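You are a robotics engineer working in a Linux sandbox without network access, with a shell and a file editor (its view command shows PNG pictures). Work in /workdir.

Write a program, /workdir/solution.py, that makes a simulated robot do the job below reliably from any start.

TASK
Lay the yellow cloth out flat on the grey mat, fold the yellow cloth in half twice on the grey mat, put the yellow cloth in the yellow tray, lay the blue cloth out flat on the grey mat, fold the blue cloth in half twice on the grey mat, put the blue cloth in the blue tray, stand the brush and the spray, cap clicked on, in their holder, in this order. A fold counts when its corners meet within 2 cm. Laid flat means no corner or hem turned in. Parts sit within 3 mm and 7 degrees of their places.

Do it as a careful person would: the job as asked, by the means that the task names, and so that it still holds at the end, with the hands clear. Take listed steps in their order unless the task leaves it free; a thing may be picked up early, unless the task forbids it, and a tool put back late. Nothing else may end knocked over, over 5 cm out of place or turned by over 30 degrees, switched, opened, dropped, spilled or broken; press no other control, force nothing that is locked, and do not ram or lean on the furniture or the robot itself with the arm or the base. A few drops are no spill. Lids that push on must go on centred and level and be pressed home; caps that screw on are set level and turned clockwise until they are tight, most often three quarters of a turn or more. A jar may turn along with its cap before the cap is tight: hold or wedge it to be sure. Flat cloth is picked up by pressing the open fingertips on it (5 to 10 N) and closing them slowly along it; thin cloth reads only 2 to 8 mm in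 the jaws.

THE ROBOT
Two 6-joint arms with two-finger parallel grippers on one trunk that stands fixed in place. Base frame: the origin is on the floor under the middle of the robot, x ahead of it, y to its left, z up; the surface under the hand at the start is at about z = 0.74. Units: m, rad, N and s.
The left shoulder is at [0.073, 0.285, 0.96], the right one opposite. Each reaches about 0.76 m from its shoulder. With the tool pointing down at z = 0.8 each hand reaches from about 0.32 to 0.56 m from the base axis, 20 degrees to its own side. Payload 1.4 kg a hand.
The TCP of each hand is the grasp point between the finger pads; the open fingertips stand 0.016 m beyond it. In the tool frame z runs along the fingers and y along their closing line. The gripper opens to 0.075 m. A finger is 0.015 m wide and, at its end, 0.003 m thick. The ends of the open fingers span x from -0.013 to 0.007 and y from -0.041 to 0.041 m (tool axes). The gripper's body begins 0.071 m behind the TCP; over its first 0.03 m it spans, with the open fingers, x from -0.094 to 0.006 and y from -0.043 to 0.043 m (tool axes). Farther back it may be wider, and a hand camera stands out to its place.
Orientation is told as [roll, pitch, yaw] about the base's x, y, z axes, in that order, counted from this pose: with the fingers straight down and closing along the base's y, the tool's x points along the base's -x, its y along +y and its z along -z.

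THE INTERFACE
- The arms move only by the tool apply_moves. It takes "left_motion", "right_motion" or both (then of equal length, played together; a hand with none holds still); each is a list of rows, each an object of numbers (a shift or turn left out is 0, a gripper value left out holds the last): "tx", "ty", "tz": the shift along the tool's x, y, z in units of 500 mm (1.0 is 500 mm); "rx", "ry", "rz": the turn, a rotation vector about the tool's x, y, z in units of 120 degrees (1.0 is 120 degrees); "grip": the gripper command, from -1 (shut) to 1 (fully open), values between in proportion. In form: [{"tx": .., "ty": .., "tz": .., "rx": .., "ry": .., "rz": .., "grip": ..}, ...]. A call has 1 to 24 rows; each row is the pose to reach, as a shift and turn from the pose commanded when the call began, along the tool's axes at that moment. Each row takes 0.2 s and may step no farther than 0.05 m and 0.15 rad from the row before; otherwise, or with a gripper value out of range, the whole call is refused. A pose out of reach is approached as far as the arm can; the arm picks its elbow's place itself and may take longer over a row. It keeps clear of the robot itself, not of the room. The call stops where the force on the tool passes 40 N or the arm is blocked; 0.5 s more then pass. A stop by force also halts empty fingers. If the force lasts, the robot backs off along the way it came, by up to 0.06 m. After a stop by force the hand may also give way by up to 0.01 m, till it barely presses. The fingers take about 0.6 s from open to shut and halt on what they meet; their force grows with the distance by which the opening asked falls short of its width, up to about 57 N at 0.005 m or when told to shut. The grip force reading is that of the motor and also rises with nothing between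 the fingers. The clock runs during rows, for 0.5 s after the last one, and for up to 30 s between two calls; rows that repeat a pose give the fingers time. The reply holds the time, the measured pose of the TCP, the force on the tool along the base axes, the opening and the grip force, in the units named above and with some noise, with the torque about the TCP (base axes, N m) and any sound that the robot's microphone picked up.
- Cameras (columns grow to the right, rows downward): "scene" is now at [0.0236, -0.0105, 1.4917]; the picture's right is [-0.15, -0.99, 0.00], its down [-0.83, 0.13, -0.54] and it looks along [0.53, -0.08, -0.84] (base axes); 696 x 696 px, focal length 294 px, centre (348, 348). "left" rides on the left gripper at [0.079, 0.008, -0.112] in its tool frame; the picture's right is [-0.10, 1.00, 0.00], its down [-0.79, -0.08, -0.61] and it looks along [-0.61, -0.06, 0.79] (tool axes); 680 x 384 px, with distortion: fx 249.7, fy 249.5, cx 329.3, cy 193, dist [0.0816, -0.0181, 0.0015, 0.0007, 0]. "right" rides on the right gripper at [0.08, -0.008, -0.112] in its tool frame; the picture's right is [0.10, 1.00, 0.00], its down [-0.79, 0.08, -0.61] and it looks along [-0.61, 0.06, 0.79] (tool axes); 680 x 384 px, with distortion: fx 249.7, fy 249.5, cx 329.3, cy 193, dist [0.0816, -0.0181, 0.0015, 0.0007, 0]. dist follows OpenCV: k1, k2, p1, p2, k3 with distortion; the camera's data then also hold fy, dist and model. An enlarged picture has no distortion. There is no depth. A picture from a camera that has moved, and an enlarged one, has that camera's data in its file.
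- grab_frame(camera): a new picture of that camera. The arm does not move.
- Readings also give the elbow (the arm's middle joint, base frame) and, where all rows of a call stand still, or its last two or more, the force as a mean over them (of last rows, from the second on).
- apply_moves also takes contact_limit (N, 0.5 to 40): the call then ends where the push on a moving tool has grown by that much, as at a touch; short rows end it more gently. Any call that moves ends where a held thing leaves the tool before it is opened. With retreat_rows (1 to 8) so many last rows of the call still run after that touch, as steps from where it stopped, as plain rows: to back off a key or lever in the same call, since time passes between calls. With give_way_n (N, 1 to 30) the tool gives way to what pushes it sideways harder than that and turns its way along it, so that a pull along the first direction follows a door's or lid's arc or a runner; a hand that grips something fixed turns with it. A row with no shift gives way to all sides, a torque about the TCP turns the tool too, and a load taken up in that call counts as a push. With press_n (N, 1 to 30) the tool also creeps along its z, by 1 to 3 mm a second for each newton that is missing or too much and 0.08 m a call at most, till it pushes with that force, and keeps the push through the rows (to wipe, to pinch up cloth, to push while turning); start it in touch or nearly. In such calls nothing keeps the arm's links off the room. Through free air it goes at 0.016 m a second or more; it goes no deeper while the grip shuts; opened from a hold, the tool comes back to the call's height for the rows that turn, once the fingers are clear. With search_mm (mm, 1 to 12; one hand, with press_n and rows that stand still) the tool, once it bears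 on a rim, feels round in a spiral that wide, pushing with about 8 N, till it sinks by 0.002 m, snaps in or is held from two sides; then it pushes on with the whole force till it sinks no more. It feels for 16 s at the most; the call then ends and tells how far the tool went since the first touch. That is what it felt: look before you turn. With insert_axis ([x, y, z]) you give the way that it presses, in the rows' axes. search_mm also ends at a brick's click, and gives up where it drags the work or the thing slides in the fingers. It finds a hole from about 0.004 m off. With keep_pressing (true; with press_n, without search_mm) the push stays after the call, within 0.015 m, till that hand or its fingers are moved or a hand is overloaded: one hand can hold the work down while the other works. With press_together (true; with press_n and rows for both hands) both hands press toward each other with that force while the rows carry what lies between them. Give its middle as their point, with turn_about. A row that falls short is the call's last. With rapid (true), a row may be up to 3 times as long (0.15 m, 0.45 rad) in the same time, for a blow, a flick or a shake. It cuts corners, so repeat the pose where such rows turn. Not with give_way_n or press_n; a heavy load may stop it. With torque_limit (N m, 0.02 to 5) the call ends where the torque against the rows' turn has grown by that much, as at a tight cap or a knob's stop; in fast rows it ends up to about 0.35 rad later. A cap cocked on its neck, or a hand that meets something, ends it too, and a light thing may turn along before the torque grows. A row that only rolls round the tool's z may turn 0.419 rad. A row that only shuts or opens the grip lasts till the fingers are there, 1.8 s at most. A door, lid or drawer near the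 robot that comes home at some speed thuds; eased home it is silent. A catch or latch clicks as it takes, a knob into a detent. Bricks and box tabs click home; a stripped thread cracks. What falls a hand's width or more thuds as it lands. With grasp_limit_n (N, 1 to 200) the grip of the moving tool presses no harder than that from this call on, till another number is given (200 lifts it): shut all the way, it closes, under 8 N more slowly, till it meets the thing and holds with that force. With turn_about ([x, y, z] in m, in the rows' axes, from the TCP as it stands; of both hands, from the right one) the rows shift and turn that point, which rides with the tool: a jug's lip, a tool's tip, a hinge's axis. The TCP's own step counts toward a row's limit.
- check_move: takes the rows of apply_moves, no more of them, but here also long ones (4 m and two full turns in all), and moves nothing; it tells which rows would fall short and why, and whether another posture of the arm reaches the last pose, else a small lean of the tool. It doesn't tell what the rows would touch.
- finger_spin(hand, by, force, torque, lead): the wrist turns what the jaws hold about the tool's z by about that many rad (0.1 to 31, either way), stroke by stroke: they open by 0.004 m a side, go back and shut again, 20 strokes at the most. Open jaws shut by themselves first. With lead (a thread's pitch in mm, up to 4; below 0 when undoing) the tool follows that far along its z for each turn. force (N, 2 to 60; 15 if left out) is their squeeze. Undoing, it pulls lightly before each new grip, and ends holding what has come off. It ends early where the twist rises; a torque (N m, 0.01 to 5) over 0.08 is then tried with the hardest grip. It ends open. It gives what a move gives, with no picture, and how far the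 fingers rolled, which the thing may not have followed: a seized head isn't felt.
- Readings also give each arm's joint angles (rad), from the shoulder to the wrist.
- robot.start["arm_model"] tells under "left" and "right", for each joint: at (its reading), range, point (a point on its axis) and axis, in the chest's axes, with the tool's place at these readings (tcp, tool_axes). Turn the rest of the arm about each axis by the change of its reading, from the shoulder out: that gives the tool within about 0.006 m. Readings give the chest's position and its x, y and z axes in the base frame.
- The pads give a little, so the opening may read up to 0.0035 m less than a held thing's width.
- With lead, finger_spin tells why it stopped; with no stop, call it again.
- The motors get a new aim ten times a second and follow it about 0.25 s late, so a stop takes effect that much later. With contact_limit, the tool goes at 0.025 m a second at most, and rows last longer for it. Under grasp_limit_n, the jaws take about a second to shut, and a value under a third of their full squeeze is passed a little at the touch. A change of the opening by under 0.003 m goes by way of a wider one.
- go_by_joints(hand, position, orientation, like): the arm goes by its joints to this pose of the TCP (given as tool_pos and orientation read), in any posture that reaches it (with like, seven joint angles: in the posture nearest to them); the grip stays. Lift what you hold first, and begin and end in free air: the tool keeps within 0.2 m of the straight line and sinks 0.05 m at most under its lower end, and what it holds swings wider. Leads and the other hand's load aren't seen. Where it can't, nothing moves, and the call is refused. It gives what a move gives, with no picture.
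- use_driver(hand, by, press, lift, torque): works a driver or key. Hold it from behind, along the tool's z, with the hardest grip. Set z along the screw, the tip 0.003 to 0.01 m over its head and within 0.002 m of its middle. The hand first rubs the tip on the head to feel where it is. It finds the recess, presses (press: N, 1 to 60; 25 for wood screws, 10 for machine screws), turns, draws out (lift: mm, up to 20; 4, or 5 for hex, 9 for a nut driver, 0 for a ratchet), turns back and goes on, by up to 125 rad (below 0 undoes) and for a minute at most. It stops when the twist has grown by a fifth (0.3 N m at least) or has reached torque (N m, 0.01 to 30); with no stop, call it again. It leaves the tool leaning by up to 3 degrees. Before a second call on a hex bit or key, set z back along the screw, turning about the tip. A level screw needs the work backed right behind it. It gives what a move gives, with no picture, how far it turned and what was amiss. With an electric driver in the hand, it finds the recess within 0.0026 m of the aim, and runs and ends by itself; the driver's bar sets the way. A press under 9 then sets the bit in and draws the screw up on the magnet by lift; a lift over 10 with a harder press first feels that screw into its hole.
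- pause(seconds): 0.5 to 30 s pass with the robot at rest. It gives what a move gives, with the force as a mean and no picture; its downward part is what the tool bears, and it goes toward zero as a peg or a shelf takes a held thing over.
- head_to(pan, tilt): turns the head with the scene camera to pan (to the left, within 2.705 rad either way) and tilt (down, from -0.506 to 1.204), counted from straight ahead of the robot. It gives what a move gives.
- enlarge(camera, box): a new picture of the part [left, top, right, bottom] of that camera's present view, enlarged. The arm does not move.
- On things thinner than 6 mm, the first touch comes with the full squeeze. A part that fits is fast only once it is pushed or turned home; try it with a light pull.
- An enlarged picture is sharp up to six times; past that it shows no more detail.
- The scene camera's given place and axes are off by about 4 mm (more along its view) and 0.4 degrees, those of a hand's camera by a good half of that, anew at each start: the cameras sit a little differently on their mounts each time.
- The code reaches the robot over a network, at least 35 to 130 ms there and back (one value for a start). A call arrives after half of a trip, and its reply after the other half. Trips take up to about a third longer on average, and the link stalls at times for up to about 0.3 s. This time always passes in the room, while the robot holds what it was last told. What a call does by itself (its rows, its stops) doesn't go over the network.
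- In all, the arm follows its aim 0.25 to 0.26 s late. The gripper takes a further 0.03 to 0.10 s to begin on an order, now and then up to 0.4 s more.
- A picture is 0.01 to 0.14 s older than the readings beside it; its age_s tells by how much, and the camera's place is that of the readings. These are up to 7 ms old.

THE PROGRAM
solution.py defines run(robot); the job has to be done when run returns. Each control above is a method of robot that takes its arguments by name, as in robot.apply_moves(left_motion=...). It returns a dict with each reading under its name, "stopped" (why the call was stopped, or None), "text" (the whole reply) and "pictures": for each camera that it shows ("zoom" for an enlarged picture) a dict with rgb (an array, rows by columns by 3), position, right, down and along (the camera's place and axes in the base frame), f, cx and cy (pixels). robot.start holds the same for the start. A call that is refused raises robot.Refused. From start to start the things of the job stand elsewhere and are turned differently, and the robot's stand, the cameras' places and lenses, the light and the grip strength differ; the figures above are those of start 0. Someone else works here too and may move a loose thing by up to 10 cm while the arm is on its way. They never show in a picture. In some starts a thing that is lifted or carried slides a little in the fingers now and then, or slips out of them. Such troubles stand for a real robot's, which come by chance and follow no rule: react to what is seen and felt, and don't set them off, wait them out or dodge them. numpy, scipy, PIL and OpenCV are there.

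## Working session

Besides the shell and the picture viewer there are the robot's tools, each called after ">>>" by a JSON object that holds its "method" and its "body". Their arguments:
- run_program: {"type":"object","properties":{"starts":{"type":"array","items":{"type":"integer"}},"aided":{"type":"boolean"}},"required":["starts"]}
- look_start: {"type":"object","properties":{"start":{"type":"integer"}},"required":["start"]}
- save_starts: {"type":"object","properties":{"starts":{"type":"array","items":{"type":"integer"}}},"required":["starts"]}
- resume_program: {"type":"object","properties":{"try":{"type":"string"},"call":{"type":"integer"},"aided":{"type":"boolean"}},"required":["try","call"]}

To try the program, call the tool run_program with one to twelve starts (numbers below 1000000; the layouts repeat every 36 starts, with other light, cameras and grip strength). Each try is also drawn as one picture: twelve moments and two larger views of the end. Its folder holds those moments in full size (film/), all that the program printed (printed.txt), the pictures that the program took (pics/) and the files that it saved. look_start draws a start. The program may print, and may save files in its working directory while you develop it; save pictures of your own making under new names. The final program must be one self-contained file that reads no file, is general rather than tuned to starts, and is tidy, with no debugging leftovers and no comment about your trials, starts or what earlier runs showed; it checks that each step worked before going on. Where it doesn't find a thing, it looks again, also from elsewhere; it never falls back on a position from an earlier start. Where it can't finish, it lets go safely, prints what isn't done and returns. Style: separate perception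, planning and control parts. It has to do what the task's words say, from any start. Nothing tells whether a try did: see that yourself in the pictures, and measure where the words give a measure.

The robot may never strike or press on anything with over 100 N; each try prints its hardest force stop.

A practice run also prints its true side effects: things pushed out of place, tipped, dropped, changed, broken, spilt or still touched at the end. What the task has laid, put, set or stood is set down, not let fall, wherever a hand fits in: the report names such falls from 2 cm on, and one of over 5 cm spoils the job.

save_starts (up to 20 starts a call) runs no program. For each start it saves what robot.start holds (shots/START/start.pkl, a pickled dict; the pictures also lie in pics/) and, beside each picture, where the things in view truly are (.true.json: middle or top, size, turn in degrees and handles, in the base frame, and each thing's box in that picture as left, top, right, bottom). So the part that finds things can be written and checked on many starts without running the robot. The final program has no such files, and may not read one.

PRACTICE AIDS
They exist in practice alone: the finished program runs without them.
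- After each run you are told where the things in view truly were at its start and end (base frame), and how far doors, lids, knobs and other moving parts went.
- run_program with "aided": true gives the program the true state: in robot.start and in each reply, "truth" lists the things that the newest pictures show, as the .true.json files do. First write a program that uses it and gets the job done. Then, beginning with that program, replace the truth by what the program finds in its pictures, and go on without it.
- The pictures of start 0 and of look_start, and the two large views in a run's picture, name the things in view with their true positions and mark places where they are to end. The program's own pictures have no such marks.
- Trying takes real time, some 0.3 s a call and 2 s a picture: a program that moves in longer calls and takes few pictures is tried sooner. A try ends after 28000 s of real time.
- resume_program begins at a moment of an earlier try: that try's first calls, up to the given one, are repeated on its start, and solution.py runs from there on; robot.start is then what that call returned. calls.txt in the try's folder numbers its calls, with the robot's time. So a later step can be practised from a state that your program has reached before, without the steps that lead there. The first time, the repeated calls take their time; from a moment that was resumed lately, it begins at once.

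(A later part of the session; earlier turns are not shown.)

```bash
cd /workdir && ls && wc -l src/*.py dev/*.py && cat build.py
```

```text
build.py
dev
kin0.py
pics
runs
shots
solution.py
src
start0
tbl.py
   24 src/00_head.py
  207 src/10_geometry.py
  135 src/20_calib.py
  144 src/50_control.py
   48 src/60_setup.py
  586 dev/S.py
   61 dev/cal0.py
   40 dev/cal1.py
   13 dev/cal2.py
   32 dev/cal3.py
   28 dev/dbg.py
   10 dev/e1.py
  126 dev/lib0.py
   15 dev/mont.py
   19 dev/tips.py
 1488 total
"""build.py [experiment.py] | build.py final : concatenates src/ into solution.py (and dev/S.py for offline use)."""
import glob,sys,re
src=''.join(open(f).read() for f in sorted(glob.glob('/workdir/src/*.py')))
dbg=open('/workdir/dev/dbg.py').read()
open('/workdir/dev/S.py','w').write(src+dbg)
if len(sys.argv)>1 and sys.argv[1]=='final':
    out=''.join(l for l in src.splitlines(True) if not re.match(r'\s*(DBG|SAVE)\(',l) and '#DEV' not in l).rstrip()+'\n'
else:
    out=src+dbg+(open(sys.argv[1]).read() if len(sys.argv)>1 else '')
compile(out,'solution.py','exec')
open('/workdir/solution.py','w').write(out)
```

```bash
cd /workdir && cat src/00_head.py src/10_geometry.py src/20_calib.py
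```

```text
"""Fold two cloths into their trays, then stand the brush and the capped spray in their holder.

Parts: geometry and models, perception, planning, control, and the job itself.
Lengths are in metres, in a frame in which the mat lies level at TABLE.
"""
import itertools
from dataclasses import dataclass

import cv2
import numpy as np
from scipy import ndimage
from scipy.optimize import least_squares
from scipy.spatial.transform import Rotation

HANDS = ("left", "right")
SIDE = {"left": 1.0, "right": -1.0}
TABLE = 0.74
MAT_HALF = 0.17
UP = np.array([0.0, 0.0, 1.0])


class Failed(Exception):
    """A step did not work and has no further remedy."""


# ----------------------------------------------------------------------------
# Geometry and models
# ----------------------------------------------------------------------------

POINTING_DOWN = np.diag([-1.0, 1.0, -1.0])
TIP = np.array([0.0, 0.0, 0.016])
FULL_OPENING = 0.075


def rot(vector):
    return cv2.Rodrigues(np.asarray(vector, float))[0]


def rot_vector(matrix):
    return Rotation.from_matrix(matrix).as_rotvec()


def unit(vector):
    vector = np.asarray(vector, float)
    return vector / max(np.linalg.norm(vector), 1e-12)


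def norm(vector):
    return float(np.linalg.norm(vector))


def heading(vector):
    return float(np.arctan2(vector[1], vector[0]))


def along(angle):
    return np.array([np.cos(angle), np.sin(angle)])


def left_of(vector):
    return np.array([-vector[1], vector[0]])


def wrap(angle, period=2 * np.pi):
    return (angle + period / 2) % period - period / 2


def at(xy, height=0.0):
    """The point that lies so high above the table."""
    return np.array([xy[0], xy[1], TABLE + height])


def tool_axes(yaw, lean=0.0):
    """Fingers down, leaning forward along yaw, with a level closing line."""
    return rot([0, 0, yaw]) @ rot([0, -lean, 0]) @ POINTING_DOWN


@dataclass
class Pose:
    p: np.ndarray
    R: np.ndarray

    def moved(self, shift):
        return Pose(self.p + shift, self.R)

    def towards(self, other, share):
        turn = rot_vector(self.R.T @ other.R)
        return Pose(self.p + share * (other.p - self.p), self.R @ rot(share * turn))

    @property
    def tip(self):
        return self.p + self.R @ TIP


def tip_pose(point, axes):
    """The tool pose that has the fingertips at this point."""
    return Pose(np.asarray(point, float) - axes @ TIP, axes)


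class Arm:
    """Kinematics of one arm, and the errors between its readings and its true pose."""

    UPPER, FORE, DROP = 0.264, np.array([0.245, 0.0, 0.06]), 0.074
    WRIST_TO_TCP = np.array([0.044, 0.0, 0.1664])
    LOW = np.array([-2.583, -1.535, 0.55, -1.535, 0.035, -2.059])
    HIGH = np.array([3.019, 2.059, 3.054, 1.535, 3.106, 2.059])

    def __init__(self, hand):
        self.side = SIDE[hand]
        self.base = np.array([0.06, 0.3 * self.side, 0.96])
        self.errors = np.zeros(18)  # joints, base turn, base shift, camera turn, camera shift

    def chain(self, q):
        """Tool pose and the joints' places for these joint angles."""
        R = rot([0, 0, -self.side * q[0]])
        shoulder = self.base + R @ [0.02, 0, 0]
        R = R @ rot([0, q[1], 0])
        elbow = shoulder + R @ [0, 0, self.UPPER]
        R = R @ rot([0, q[2] - np.pi / 2, 0])
        forearm_end = elbow + R @ self.FORE
        R = R @ rot([0, q[3] - np.pi / 2, 0])
        wrist = forearm_end + R @ [0, 0, -self.DROP]
        R = R @ rot([self.side * (q[4] - np.pi / 2), 0, 0]) @ rot([0, 0, self.side * q[5]]) @ POINTING_DOWN
        return Pose(wrist + R @ self.WRIST_TO_TCP, R), np.array([shoulder, elbow, forearm_end, wrist])

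    def joints(self, pose):
        """Joint angles for a pose, or None beyond the arm's length."""
        wrist = pose.p - pose.R @ self.WRIST_TO_TCP - self.base
        azimuth = heading(wrist)
        M = rot([0, 0, -azimuth]) @ pose.R @ POINTING_DOWN
        pitch, sway, roll = np.arctan2(M[0, 2], M[2, 2]), -np.arcsin(M[1, 2]), np.arctan2(M[1, 0], M[1, 1])
        r = norm(wrist[:2]) - 0.02 + self.DROP * np.sin(pitch)
        z = wrist[2] + self.DROP * np.cos(pitch)
        upper, fore, span = self.UPPER, norm(self.FORE), np.hypot(r, z)
        cosine = (upper ** 2 + fore ** 2 - span ** 2) / (2 * upper * fore)
        if abs(cosine) >= 1:
            return None
        q2 = np.pi / 2 - np.arctan2(z, r) - np.arccos((upper ** 2 + span ** 2 - fore ** 2) / (2 * upper * span))
        q3 = np.pi - np.arccos(cosine) + np.arctan2(self.FORE[2], self.FORE[0])
        return np.array([-self.side * azimuth, q2, q3, pitch - q2 - q3 + np.pi,
                         np.pi / 2 + self.side * sway, self.side * roll])

    def margin(self, pose):
        """How far (rad) the nearest joint is from its end; negative out of reach."""
        q = self.joints(pose)
        return -1.0 if q is None else float(min((q - self.LOW).min(), (self.HIGH - q).min()))

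    def true_pose(self, reading, errors=None):
        errors = self.errors if errors is None else errors
        q = self.joints(reading)
        pose = reading if q is None else self.chain(q + errors[:6])[0]
        turn = rot(errors[6:9])
        return Pose(self.base + errors[9:12] + turn @ (pose.p - self.base), turn @ pose.R)

    def reading_for(self, pose):
        """The reading at which the tool truly has this pose."""
        turn = rot(self.errors[6:9]).T
        pose = Pose(self.base + turn @ (pose.p - self.base - self.errors[9:12]), turn @ pose.R)
        q = self.joints(pose)
        return pose if q is None else self.chain(q - self.errors[:6])[0]

    def true_camera(self, reading, camera, errors=None):
        """The hand camera's true pose, from the tool's reading and the camera's told pose."""
        errors = self.errors if errors is None else errors
        tool = self.true_pose(reading, errors)
        place = reading.R.T @ (camera.p - reading.p) + errors[15:18]
        return Pose(tool.p + tool.R @ place, tool.R @ rot(errors[12:15]) @ reading.R.T @ camera.R)


class View:
    """A picture with its camera."""

    def __init__(self, picture):
        self.rgb = np.asarray(picture["rgb"])
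        self.told = Pose(np.array(picture["position"], float),
                         Rotation.from_matrix(np.stack([picture[k] for k in ("right", "down", "along")], 1)).as_matrix())
        self.pose = self.told
        self.focal = np.array([picture["f"], picture.get("fy", picture["f"])], float)
        self.centre = np.array([picture["cx"], picture["cy"]], float)
        self.dist = np.array(picture.get("dist", np.zeros(5)), float)

    def project(self, points, pose=None):
        pose = pose or self.pose
        local = (np.asarray(points, float) - pose.p) @ pose.R
        depth = np.maximum(local[..., 2], 1e-3)
        x, y = local[..., 0] / depth, local[..., 1] / depth
        if self.dist.any():
            k1, k2, p1, p2 = self.dist[:4]
            r2 = np.minimum(x * x + y * y, 3.0)
            gain = 1 + k1 * r2 + k2 * r2 * r2
            x, y = (x * gain + 2 * p1 * x * y + p2 * (r2 + 2 * x * x),
                    y * gain + 2 * p2 * x * y + p1 * (r2 + 2 * y * y))
        return np.stack([x, y], -1) * self.focal + self.centre

    def rays(self, pixels):
        flat = (np.asarray(pixels, float).reshape(-1, 1, 2) - self.centre) / self.focal
        flat = cv2.undistortPoints(flat, np.eye(3), self.dist).reshape(-1, 2)
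        return (np.c_[flat, np.ones(len(flat))] @ self.pose.R.T).reshape(np.shape(pixels)[:-1] + (3,))

    def on_level(self, pixels, height=0.0):
        """Where these pixels' rays meet the level so high above the table."""
        rays = self.rays(pixels)
        return self.pose.p + rays * ((TABLE + height - self.pose.p[2]) / rays[..., 2:])

    def sample(self, image, points):
        pixels = self.project(points).astype(np.float32)
        return cv2.remap(image, pixels[..., 0], pixels[..., 1], cv2.INTER_LINEAR)


class Grid:
    """A raster over the table, seen from above with the far side at the top."""

    def __init__(self, middle, half, step):
        self.step = step
        self.shape = tuple(int(round(2 * h / step)) + 1 for h in np.broadcast_to(half, 2))
        self.origin = np.asarray(middle, float)[:2] + (np.array(self.shape) - 1) / 2 * step

    def place(self, pixels):
        return self.origin - np.asarray(pixels, float)[..., ::-1] * self.step

    def pixel(self, places):
        return ((self.origin - np.asarray(places, float)[..., :2]) / self.step)[..., ::-1]

    def points(self, height=0.0):
        rows, columns = np.indices(self.shape)
        return np.dstack([self.place(np.dstack([columns, rows])), np.full(self.shape, TABLE + height)])

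    def look_up(self, image, places):
        pixels = self.pixel(places)
        return ndimage.map_coordinates(image.astype(np.float32), [pixels[..., 1], pixels[..., 0]], order=1)


# ----------------------------------------------------------------------------
# Perception: the mat, and the cameras' and arms' errors measured against it
# ----------------------------------------------------------------------------

SQUARE = np.array([[-1.0, -1.0], [1.0, -1.0], [1.0, 1.0], [-1.0, 1.0]])


@dataclass
class Mat:
    middle: np.ndarray
    yaw: float

    def place(self, offsets):
        return self.middle + np.asarray(offsets, float) @ rot([0, 0, self.yaw])[:2, :2].T

    def offset(self, places):
        return (np.asarray(places, float) - self.middle) @ rot([0, 0, self.yaw])[:2, :2]

    def outline(self, count=60):
        """Points along the four edges, and their outward normals."""
        corners = self.place(SQUARE * MAT_HALF)
        points, normals = [], []
        for a, b in zip(corners, np.roll(corners, -1, 0)):
            points += [at(a + share * (b - a)) for share in np.linspace(0.02, 0.98, count)]
            normals += [np.r_[-left_of(unit(b - a)), 0.0]] * count
        return np.array(points), np.array(normals)


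def brightness(rgb):
    return rgb.astype(np.float32).mean(-1)


def saturation(rgb):
    high = rgb.max(-1).astype(np.float32)
    return (high - rgb.min(-1)) / (high + 1)


def find_mat(view):
    """The grey square within a bright rim of table, or None."""
    grid = Grid([0.5, 0.0], [0.45, 0.6], 0.004)
    top = view.sample(view.rgb, grid.points())
    light, plain = np.log(brightness(top) + 5), (saturation(top) < 0.33).astype(np.float32)
    size = int(round(2 * MAT_HALF / grid.step))

    def mean(image, width):
        return ndimage.uniform_filter(image, width, mode="nearest")

    inside = mean(light, size - 3)
    rim = (mean(light, size + 9) * (size + 9) ** 2 - mean(light, size + 1) * (size + 1) ** 2) / (16 * size + 80)
    spread = np.sqrt(np.maximum(mean(light ** 2, size - 3) - inside ** 2, 0))
    score = (rim - inside - spread) * mean(plain, size - 3)
    row, column = np.unravel_index(score.argmax(), score.shape)
    return Mat(grid.place([column, row]), 0.0) if score.max() > 0.15 else None


def match_mat_edges(view, pose, points, normals, radius, hidden):
    """For each outline point, the nearest step from grey mat to bright table."""
    pixels = view.project(points, pose)
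    tangent = view.project(points + 0.002 * np.cross(normals, UP), pose) - pixels
    across = tangent[:, ::-1] * [1, -1] / (np.linalg.norm(tangent, axis=1, keepdims=True) + 1e-9)
    across *= np.sign(((view.project(points + 0.002 * normals, pose) - pixels) * across).sum(1))[:, None]
    steps = np.arange(-radius - 3, radius + 3.1, 0.5)
    line = np.moveaxis(pixels[:, None] + steps[None, :, None] * across[:, None], -1, 0)[::-1]
    light = ndimage.map_coordinates(brightness(view.rgb), line, order=1, cval=np.nan)
    tint = ndimage.map_coordinates(np.maximum(saturation(view.rgb), hidden), line, order=1, cval=1.0)
    contrast = np.nan_to_num((light[:, 10:] - light[:, :-10]) / (light[:, 10:] + light[:, :-10] + 1))
    fitting = (contrast > 0.15) & (tint[:, 10:] < 0.3) & (tint[:, :-10] < 0.35) & (light[:, :-10] > 30)
    slope = np.nan_to_num(light[:, 6:-4] - light[:, 4:-6]) * fitting
    peak = slope.max(1, keepdims=True)
    near = abs(np.arange(slope.shape[1]) - slope.argmax(1)[:, None]) < 5
    weight = np.clip(slope - 0.3 * peak, 0, None) * near + 1e-12
    shift = (weight * steps[5:-5]).sum(1) / weight.sum(1)
    found = (peak[:, 0] > 6) & ((points - pose.p) @ pose.R[:, 2] > 0.05)
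    return points[found], (pixels + shift[:, None] * across)[found], across[found]


def fit_camera_to_mat(view, mat, radii, hidden=0.0):
    """The camera's pose by the mat's edges and how sure it is (information matrix), or None."""
    outline = mat.outline()
    change = np.zeros(6)

    def pose(x):
        return Pose(view.pose.p + x[3:], rot(x[:3]) @ view.pose.R)

    for radius in radii:
        points, pixels, across = match_mat_edges(view, pose(change), *outline, radius, hidden)
        if len(points) < 60:
            return None

        def residuals(x):
            gaps = ((view.project(points, pose(x)) - pixels) * across).sum(1)
            return np.r_[gaps, x[:3] / 0.12, x[3:] / 0.03]

        fit = least_squares(residuals, change, loss="soft_l1" if radius > 10 else "cauchy",
                            f_scale=max(0.5, radius / 10))
        change = fit.x
    if (abs(fit.fun[:-6]) < 0.6).sum() < max(60, 0.7 * len(points)):
        return None
    return pose(change), fit.jac.T @ fit.jac / 0.3 ** 2


def gripper_shadow(view):
    """Where the open gripper stands in its own camera's picture."""
    hull = np.array([[262, 155], [278, 155], [282, 270], [388, 270], [388, 145], [412, 145], [565, 280],
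                     [565, 384], [115, 384], [115, 280]])
    return cv2.fillPoly(np.zeros(view.rgb.shape[:2], np.float32), [hull], 1.0)


@dataclass
class Sighting:
    """One picture of the mat from a hand: what was read and what was measured."""
    reading: Pose
    told: Pose
    seen: Pose
    information: np.ndarray


def fit_arm_errors(arm, sightings, fingertips=None):
    """The arm's errors that best explain the sightings, and the fingertips' places in a picture."""
    prior = np.repeat([0.03, 0.012, 0.01, 0.004, 0.0025], [6, 3, 3, 3, 3])
    play = np.diag(np.repeat([0.002, 0.0006], 3) ** 2)
    weights = [np.linalg.cholesky(np.linalg.inv(np.linalg.inv(s.information) + play)).T for s in sightings]

    def residuals(errors):
        gaps = [errors / prior]
        for sighting, weight in zip(sightings, weights):
            camera = arm.true_camera(sighting.reading, sighting.told, errors)
            gaps.append(weight @ np.r_[rot_vector(sighting.seen.R @ camera.R.T), sighting.seen.p - camera.p])
        if fingertips:
            gaps.append(fingertips(errors))
        return np.concatenate(gaps)

    return least_squares(residuals, arm.errors, x_scale=prior, loss="soft_l1", f_scale=2.0).x
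```

```bash
cd /workdir && cat src/50_control.py src/60_setup.py dev/dbg.py dev/e1.py dev/mont.py dev/tips.py
```

```text
# ----------------------------------------------------------------------------
# Control: moves, cameras and touches
# ----------------------------------------------------------------------------

ROW_TIME, MAX_ROWS = 0.2, 24


def grip_value(opening):
    return float(np.clip(2 * opening / FULL_OPENING - 1, -1, 1))


class Motion:
    """Moves the hands between true poses, keeping track of what is commanded."""

    def __init__(self, robot):
        self.robot = robot
        self.reply = robot.start
        self.arms = {hand: Arm(hand) for hand in HANDS}
        self.command = {hand: self.reading(hand) for hand in HANDS}
        self.opening = {hand: FULL_OPENING if self.width(hand) > 0.07 else self.width(hand) for hand in HANDS}

    def call(self, name, **arguments):
        reply = getattr(self.robot, name)(**arguments)
        if "left_tool_pos" in reply:
            self.reply = reply
        return reply

    def reading(self, hand):
        turn = Rotation.from_euler("xyz", self.reply[hand + "_orientation"]).as_matrix()
        return Pose(np.array(self.reply[hand + "_tool_pos"], float), turn @ POINTING_DOWN)

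    def pose(self, hand):
        return self.arms[hand].true_pose(self.reading(hand))

    def width(self, hand):
        return self.reply[hand + "_gripper_width"]

    def force(self, hand):
        return np.array(self.reply[hand + "_force"], float)

    def _rows(self, hand, steps):
        start, rows = self.command[hand], []
        for pose, opening in steps:
            shift = start.R.T @ (pose.p - start.p) / 0.5
            turn = rot_vector(start.R.T @ pose.R) / np.radians(120)
            values = map(float, (*shift, *turn, grip_value(opening)))
            rows.append(dict(zip(("tx", "ty", "tz", "rx", "ry", "rz", "grip"), values)))
        return rows

    def play(self, steps, **options):
        """Run rows of (commanded pose, opening) per hand. Returns why they ended early, or None."""
        count = max(map(len, steps.values()))
        steps = {hand: rows + rows[-1:] * (count - len(rows)) for hand, rows in steps.items()}
        for first in range(0, count, MAX_ROWS):
            part = {hand: rows[first:first + MAX_ROWS] for hand, rows in steps.items()}
            reply = self.call("apply_moves", **{hand + "_motion": self._rows(hand, rows)
                                                for hand, rows in part.items()}, **options)
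            cut = reply["stopped"] or next((key for key in reply if "out of reach" in key), None)
            for hand, rows in part.items():
                self.command[hand], self.opening[hand] = rows[-1]
                if cut or "press_n" in options:
                    self.command[hand] = self.reading(hand)
            if cut:
                return cut
        return None

    def steps(self, ways, speed, openings=None):
        """Rows through the true poses in ways, all hands passing theirs together."""
        rows = {hand: [] for hand in ways}
        last = dict(self.command)
        for poses in zip(*ways.values()):
            goal = {hand: self.arms[hand].reading_for(pose) for hand, pose in zip(ways, poses)}
            count = max(max(norm(goal[hand].p - last[hand].p) / (speed * ROW_TIME),
                            norm(rot_vector(last[hand].R.T @ goal[hand].R)) / 0.14) for hand in ways)
            count = max(1, int(np.ceil(count)))
            for hand in ways:
                opening = (openings or {}).get(hand, self.opening[hand])
                rows[hand] += [(last[hand].towards(goal[hand], (k + 1) / count), opening) for k in range(count)]
            last.update(goal)
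        return rows

    def move(self, ways, speed=0.22, openings=None, **options):
        return self.play(self.steps(ways, speed, openings), **options)

    def settle(self, goals, reach=0.0015, turn=0.006, tries=4):
        """Push the commands on until the hands, which trail them, stand at these true poses."""
        goals = {hand: self.arms[hand].reading_for(pose) for hand, pose in goals.items()}
        for _ in range(tries):
            steps = {}
            for hand, goal in goals.items():
                now, command = self.reading(hand), self.command[hand]
                shift, twist = goal.p - now.p, rot_vector(goal.R @ now.R.T)
                if norm(shift) > reach or norm(twist) > turn:
                    shift, twist = np.clip(shift, -0.02, 0.02), np.clip(twist, -0.06, 0.06)
                    steps[hand] = [(Pose(command.p + shift, rot(twist) @ command.R), self.opening[hand])]
            if not steps:
                return None
            cut = self.play(steps)
            if cut:
                return cut
        return None

    def grip(self, openings, rows=1, **options):
        """Take the jaws to these openings evenly, with the hands standing still."""
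        return self.play({hand: [(self.command[hand], self.opening[hand] + (goal - self.opening[hand]) * (k + 1) / rows)
                                 for k in range(rows)] for hand, goal in openings.items()}, **options)


class Cameras:
    """Takes pictures and gives them their cameras' true poses."""

    def __init__(self, motion):
        self.motion = motion
        self.correction = Pose(np.zeros(3), np.eye(3))
        self.wide = {}

    def _take(self, camera, name, **arguments):
        reply = self.motion.call(name, camera=camera, **arguments)
        view = View(next(iter(reply["pictures"].values())))
        if camera == "scene":
            view.pose = Pose(view.told.p + self.correction.p, self.correction.R @ view.told.R)
        else:
            view.pose = self.motion.arms[camera].true_camera(self.motion.reading(camera), view.told)
        return view

    def whole(self, camera):
        self.wide[camera] = self._take(camera, "grab_frame")
        return self.wide[camera]

    def enlarged(self, camera, box):
        return self._take(camera, "enlarge", box=[int(round(v)) for v in box])

    def scene(self, places, border=0.0, height=0.0):
        """An enlarged scene picture that holds these places on the table."""
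        wide = self.wide["scene"]
        corners = [at(place + border * corner, z) for place in np.atleast_2d(places)
                   for corner in SQUARE for z in (0.0, height)]
        pixels = wide.project(corners)
        size = len(wide.rgb)
        half = float(np.clip(np.ptp(pixels, axis=0).max() / 2, size / 12, size / 2))
        middle = np.clip((pixels.min(0) + pixels.max(0)) / 2, half, size - half)
        return self.enlarged("scene", [*(middle - half), *(middle + half)])


def parking_pose(hand):
    return Pose(np.array([0.33, 0.27 if hand == "left" else -0.34, 1.14]), tool_axes(0.0, 0.75))


def sighting_poses(arm, mat):
    """Hand poses of varied posture from which the camera sees most of the mat."""
    wishes = [(-0.16, 0.08, 0.20, 0.1, 0.15), (-0.08, 0.07, 0.15, 1.3, 0.15), (-0.05, 0.10, 0.13, 0.7, 0.45),
              (-0.14, -0.04, 0.16, 0.0, 0.35), (-0.02, 0.00, 0.13, 1.0, 0.10), (-0.12, 0.02, 0.21, 0.6, 0.20),
              (-0.10, 0.13, 0.14, 0.9, 0.05)]
    poses = []
    for x, y, height, yaw, lean in wishes:
        point = at(mat.place([x, y * arm.side]), height)
        point[0] = max(point[0], 0.26)
        options = (Pose(point, tool_axes(-arm.side * yaw, lean + more)) for more in np.arange(0, 0.5, 0.05))
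        poses += list(itertools.islice((pose for pose in options if arm.margin(pose) > 0.15), 1))
    return poses


def set_up(motion, cameras):
    """Clear the view, find the mat and calibrate the scene camera and both arms against it."""
    motion.move({hand: [parking_pose(hand)] for hand in HANDS}, openings=dict.fromkeys(HANDS, FULL_OPENING))
    for pan, tilt in ((-0.1, 1.0), (0.1, 0.9), (-0.3, 0.9)):
        motion.call("head_to", pan=pan, tilt=tilt)
        mat = find_mat(cameras.whole("scene"))
        view = mat and cameras.scene(mat.middle, MAT_HALF + 0.04)
        fit = mat and fit_camera_to_mat(view, mat, (25, 12, 5, 3))
        if fit:
            break
    else:
        raise Failed("the mat was not found")
    cameras.correction = Pose(fit[0].p - view.told.p, fit[0].R @ view.told.R.T)
    cameras.wide["scene"].pose = fit[0]
    for hand in HANDS:
        arm, sightings = motion.arms[hand], []
        for pose in sighting_poses(arm, mat):
            motion.move({hand: [pose]})
            view = cameras.whole(hand)
            fit = fit_camera_to_mat(view, mat, (32, 15, 6, 3), gripper_shadow(view))
            if fit:
                sightings.append(Sighting(motion.reading(hand), view.told, *fit))
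                DBG(hand, 'pred err', np.degrees(rot_vector(fit[0].R @ view.pose.R.T)).round(2), ((fit[0].p - view.pose.p) * 1e3).round(1), (np.sqrt(np.diag(np.linalg.inv(fit[1])))[3:].max() * 1e3).round(1))
                arm.errors = fit_arm_errors(arm, sightings)
        if len(sightings) < 3:
            raise Failed(f"the {hand} camera does not see the mat")
        motion.move({hand: [parking_pose(hand)]})
    return mat


import pickle as _pk, time as _time, os as _os
np.set_printoptions(precision=4, suppress=True, linewidth=200)
_T0 = _time.time()
def DBG(*a):
    with open('log.txt', 'a') as f: print(*a, file=f)
_N = [0]
def SAVE(name, obj):
    _N[0] += 1
    if isinstance(obj, np.ndarray):
        cv2.imwrite(f'd{_N[0]:03d}_{name}.jpg', obj[..., ::-1] if obj.ndim == 3 else obj, [1, 92])
    else:
        d = {k: ((v.p, v.R) if isinstance(v, Pose) else v) for k, v in obj.__dict__.items()}
        _pk.dump(d, open(f'd{_N[0]:03d}_{name}.pk', 'wb'))
def LOAD(f):
    v = View.__new__(View); d = _pk.load(open(f, 'rb'))
    v.__dict__.update({k: (Pose(*x) if isinstance(x, tuple) else x) for k, x in d.items()}); return v
_call = Motion.call
_CALLS = [0]
def _logged(self, name, **k):
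    r = _call(self, name, **k); _CALLS[0] += 1
    cut = r.get('stopped') or next((key + ' ' + str(r[key]) for key in r if 'out of reach' in key), None)
    extra = [l for l in r['text'].split('\n') if ('sound' in l or 'leant' in l or 'heard' in l)]
    if cut or extra: DBG('   !', _CALLS[0], name, cut, extra)
    if 'truth' in r: self.truth = {**getattr(self, 'truth', {}), **{t['name']: t for t in r['truth']}}
    return r
Motion.call = _logged
def NOW(m): return f"[#{_CALLS[0]} t={m.reply['time_s']} real={_time.time()-_T0:.0f}]"
def run(robot):
    m=Motion(robot); c=Cameras(m); mat=set_up(m,c); DBG(mat,NOW(m))
    for h in HANDS:
        DBG(h,np.degrees(m.arms[h].errors[:9]).round(2),(m.arms[h].errors[9:12]*1e3).round(1),np.degrees(m.arms[h].errors[12:15]).round(2),(m.arms[h].errors[15:]*1e3).round(1))
        v=c.enlarged(h,[250,120,420,216]); v.reading=m.reading(h); v.width=m.width(h); v.errors=m.arms[h].errors; SAVE('tips_'+h,v)
    SAVE('yellow',c.scene(mat.place([[-0.22,0.12],[0.25,0.46]])))
    SAVE('blue',c.scene(mat.place([[-0.22,-0.12],[0.25,-0.46]])))
    SAVE('items',c.scene(mat.place([[-0.22,-0.25],[0.15,-0.65]]),0,0.1))
    SAVE('wide',c.wide['scene'])
    pickle_mat=open('mat.txt','w').write(repr(list(map(float,mat.middle))))
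import sys,pickle
from PIL import Image, ImageDraw
def load(f):
    if f.endswith('.pkl'): return Image.fromarray(pickle.load(open(f,'rb'))['pic']['rgb'])
    if f.endswith('.pk'): return Image.fromarray(pickle.load(open(f,'rb'))['rgb'])
    return Image.open(f).convert('RGB')
out,cols,w=sys.argv[1],int(sys.argv[2]),int(sys.argv[3]); fs=sys.argv[4:]
ims=[load(f) for f in fs]
ims=[i.resize((w,int(i.size[1]*w/i.size[0])),Image.LANCZOS) for i in ims]
h=max(i.size[1] for i in ims)
W=Image.new('RGB',(cols*w,h*((len(ims)+cols-1)//cols)))
for k,i in enumerate(ims):
    ImageDraw.Draw(i).text((3,3),'/'.join(fs[k].split('/')[-2:]).replace('start','').rsplit('.',1)[0][-40:],fill=(255,0,255))
    W.paste(i,((k%cols)*w,(k//cols)*h))
W.save(out)
import sys,glob; sys.path.insert(0,'/workdir/dev')
from S import *
def tip_pixels(view):
    light=cv2.GaussianBlur(brightness(view.rgb),(0,0),0.8)
    dark=light<0.5*(np.median(light[:60])+np.percentile(light,8))*0.9
    labels,n=ndimage.label(dark); out=[]
    for side in (0,1):
        half=labels[-1,:340] if side==0 else labels[-1,340:]
        k=np.bincount(half[half>0]).argmax()
        r,c=np.nonzero(labels==k); top=r<r.min()+8
        out.append([c[top].mean(),r[top].mean()])
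    return np.array(out)
for h in HANDS:
    A=[]
    for f in sorted(glob.glob(f'runs/010_*/*tips_{h}.pk')):
        v=LOAD(f); px=tip_pixels(v); v.pose=Pose(v.reading.R.T@(v.told.p-v.reading.p),v.reading.R.T@v.told.R)
        r=v.rays(px); P=v.pose.p+r*((0.016-v.pose.p[2])/r[:,2:])
        A.append(np.r_[P[:,0].mean(),P[:,1].mean(),P[1,1]-P[0,1]-v.width,P[1,0]-P[0,0],v.width,v.errors[15:]]*1e3)
    A=np.array(A); print(h); print(A.round(1)); print(A.mean(0).round(2),A.std(0).round(2))
```

View /workdir/start0/pics/000_scene.png

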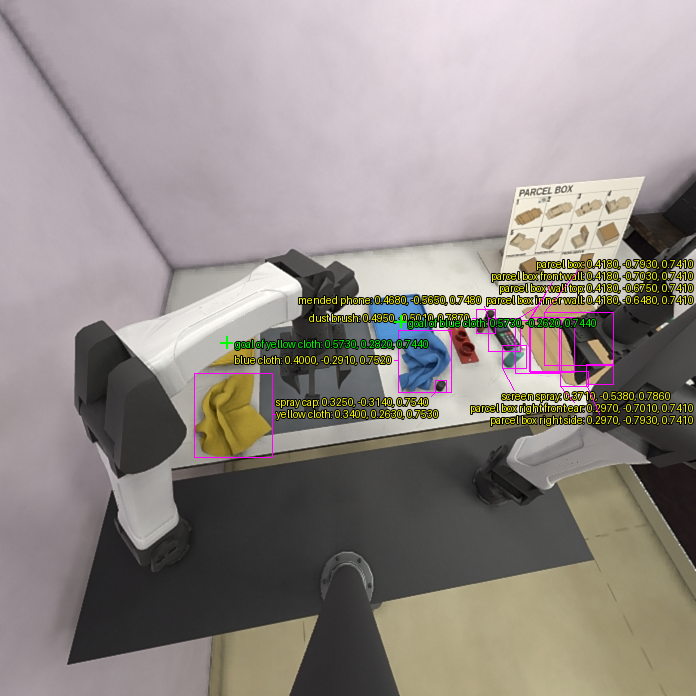

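```bash
cd /workdir && ls runs && ls runs/010_* | head -40 && python3 dev/tips.py && cat shots/0/pics/000_scene.true.json | head -150
```

```text
003_start5
004_start0
005_start0
005_start1
005_start2
006_start0
007_start0
008_start0
009_start0
010_start0
010_start1
010_start10
010_start15
010_start16
010_start2
010_start21
010_start24
010_start31
010_start34
010_start4
010_start5
runs/010_start0:
calls.txt
d001_tips_left.pk
d002_tips_right.pk
d003_yellow.pk
d004_blue.pk
d005_items.pk
d006_wide.pk
film
film.png
log.txt
mat.txt
pics
printed.txt
solution.py

runs/010_start1:
calls.txt
d001_tips_left.pk
d002_tips_right.pk
d003_yellow.pk
d004_blue.pk
d005_items.pk
d006_wide.pk
film
film.png
log.txt
mat.txt
pics
printed.txt
solution.py

runs/010_start10:
calls.txt
d001_tips_left.pk
d002_tips_right.pk
d003_yellow.pk
d004_blue.pk
d005_items.pk
d006_wide.pk
left
[[ 4.5  1.5  4.1  0.1 74.9 -0.4 -1.  -0.7]
 [ 4.8 -0.8  2.6  0.1 74.9  0.7  1.6 -2. ]
 [ 6.9  0.2  5.3  0.1 74.9 -2.  -1.2  0.5]
 [ 4.7 -2.8  1.7 -0.  74.9  1.9  3.5 -2.5]
 [ 6.1  0.3  5.3 -0.7 75.  -1.8  0.3  0.4]
 [-1.3  1.3  5.8 -0.  75.1  3.7 -0.3  1.5]
 [ 5.8  0.6  1.4 -0.2 75.   1.5  1.1 -2.6]
 [ 5.  -1.   4.   0.1 75.1 -0.1  1.  -0.4]
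 [ 4.1  0.5  2.7  0.1 74.9  2.8 -0.4 -0.9]
 [ 4.  -1.7  3.1  0.4 75.1  2.   2.3 -1. ]
 [ 5.5  2.   2.4 -0.3 75.   0.7 -1.  -2.9]
 [ 6.  -1.6  4.2  0.4 74.7 -0.5  1.2 -0.6]]
[ 4.67 -0.12  3.54  0.01 74.96  0.71  0.59 -0.94] [2.   1.41 1.4  0.27 0.11 1.7  1.39 1.31]
right
[[ 4.7  2.3  5.2  0.2 74.6 -1.4 -1.7  0. ]
 [ 3.8 -2.5  2.2  0.1 74.9  1.9  1.7 -4.6]
 [ 0.5  0.6  3.7 -0.1 75.2  4.3  0.2 -1.5]
 [ 2.4 -0.2  3.1 -0.2 74.8  2.3 -0.1 -1.4]
 [ 6.5 -1.   2.7 -0.2 75.1 -0.2  0.2 -2.5]
 [ 3.3  1.3  4.  -0.3 75.   1.5 -0.9 -1.4]
 [ 4.7 -0.3  7.8 -0.2 74.9 -3.3  0.6  2. ]
 [ 5.8  1.4  4.9  0.8 74.8 -2.2 -2.6 -0.4]
 [ 3.8 -0.7  4.3 -0.9 75.   1.1  1.2 -0.4]
 [ 5.3 -1.9  3.  -0.2 74.9 -0.7  1.5 -2.2]
 [ 7.5 -1.4  3.2 -0.  75.1 -0.9  0.3 -1.3]
 [ 7.4 -2.4  6.4  0.2 75.2 -5.5  2.6  2.1]]
[ 4.64 -0.41  4.2  -0.07 74.96 -0.26  0.24 -0.96] [1.97 1.48 1.57 0.38 0.17 2.56 1.4  1.76]
{"time_s": 0.0, "things": [{"name": "yellow cloth", "centre": [0.34, 0.263, 0.753], "corners": [[0.404, 0.321, 0.741], [0.24, 0.305, 0.741], [0.278, 0.147, 0.741], [0.448, 0.195, 0.743]], "top_z": 0.79, "box": [194, 373, 272, 457]}, {"name": "grey mat", "top": [0.433, 0.01, 0.74], "size": [0.33, 0.33], "yaw": -90.0}, {"name": "yellow tray", "top": [0.573, 0.282, 0.744], "size": [0.17, 0.17], "yaw": -90.0}, {"name": "blue cloth", "centre": [0.4, -0.291, 0.752], "corners": [[0.379, -0.209, 0.741], [0.322, -0.205, 0.749], [0.405, -0.37, 0.742], [0.502, -0.332, 0.77]], "top_z": 0.786, "box": [398, 330, 451, 392]}, {"name": "blue tray", "top": [0.573, -0.262, 0.744], "size": [0.17, 0.17], "yaw": -90.0}, {"name": "screen spray", "centre": [0.371, -0.538, 0.786], "size": [0.032, 0.032, 0.092], "yaw": -27.0, "tilt": 0, "foot_top_z": [0.74, 0.832], "box": [502, 345, 526, 368]}, {"name": "dust brush", "centre": [0.495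, -0.501, 0.787], "size": [0.026, 0.026, 0.094], "yaw": 123.0, "tilt": 0, "foot_top_z": [0.74, 0.834], "box": [476, 309, 495, 333]}, {"name": "spray cap", "centre": [0.325, -0.314, 0.754], "size": [0.024, 0.024, 0.029], "yaw": 64.0, "tilt": 0, "foot_top_z": [0.74, 0.769], "box": [435, 380, 446, 392]}, {"name": "parcel box right front ear", "centre": [0.297, -0.701, 0.741], "handles": [[0.302, -0.678, 0.741]], "moves": "turns", "axis": [1.0, 0.0, 0.0], "pivot": [0.297, -0.73, 0.741], "now": -0.0, "shut_open": [90.0, 0.0], "box": [560, 371, 588, 386]}, {"name": "parcel box inner wall", "centre": [0.418, -0.648, 0.741], "handles": [[0.418, -0.633, 0.741]], "moves": "turns", "axis": [1.0, 0.0, 0.0], "pivot": [0.418, -0.672, 0.741], "now": -0.0, "shut_open": [90.0, 0.0], "box": [515, 320, 559, 373]}, {"name": "mended phone", "centre": [0.468, -0.565, 0.748], "size": [0.112, 0.048, 0.016], "yaw": -174.0, "tilt": 0, "foot_top_z": [0.74, 0.756], "box": [488, 318, 520, 351]}, {"name": "parcel box wall top", "centre": [0.418, -0.675, 0.741], "moves": "turns", "axis": [1.0, 0.0, 0.0], "pivot": [0.418, -0.679, 0.741], "now": -0.0, "shut_open": [90.0, 0.0], "box": [529, 320, 561, 371]}, {"name": "parcel box front wall", "centre": [0.418, -0.703, 0.741], "moves": "turns", "axis": [1.0, 0.0, 0.0], "pivot": [0.418, -0.727, 0.741], "now": -0.0, "shut_open": [90.0, 0.0], "box": [530, 317, 574, 372]}, {"name": "parcel box right side", "centre": [0.297, -0.793, 0.741], "moves": "turns", "axis": [0.0, 1.0, 0.0], "pivot": [0.321, -0.793, 0.741], "now": 0.0, "shut_open": [90.0, 0.0], "box": [586, 364, 613, 384]}, {"name": "parcel box", "centre": [0.418, -0.793, 0.741], "size": [0.193, 0.133, 0.003], "yaw": -180.0, "tilt": 0, "foot_top_z": [0.74, 0.743], "box": [544, 312, 613, 365]}]}
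```

```bash
cd /workdir && python3 dev/mont.py /tmp/m.png 4 400 $(ls runs/010_start{0,1,2,4}/d003_yellow.pk runs/010_start{0,1,2,4}/d004_blue.pk runs/010_start{0,1,2,4}/d005_items.pk)
```

```text
(no output)
```

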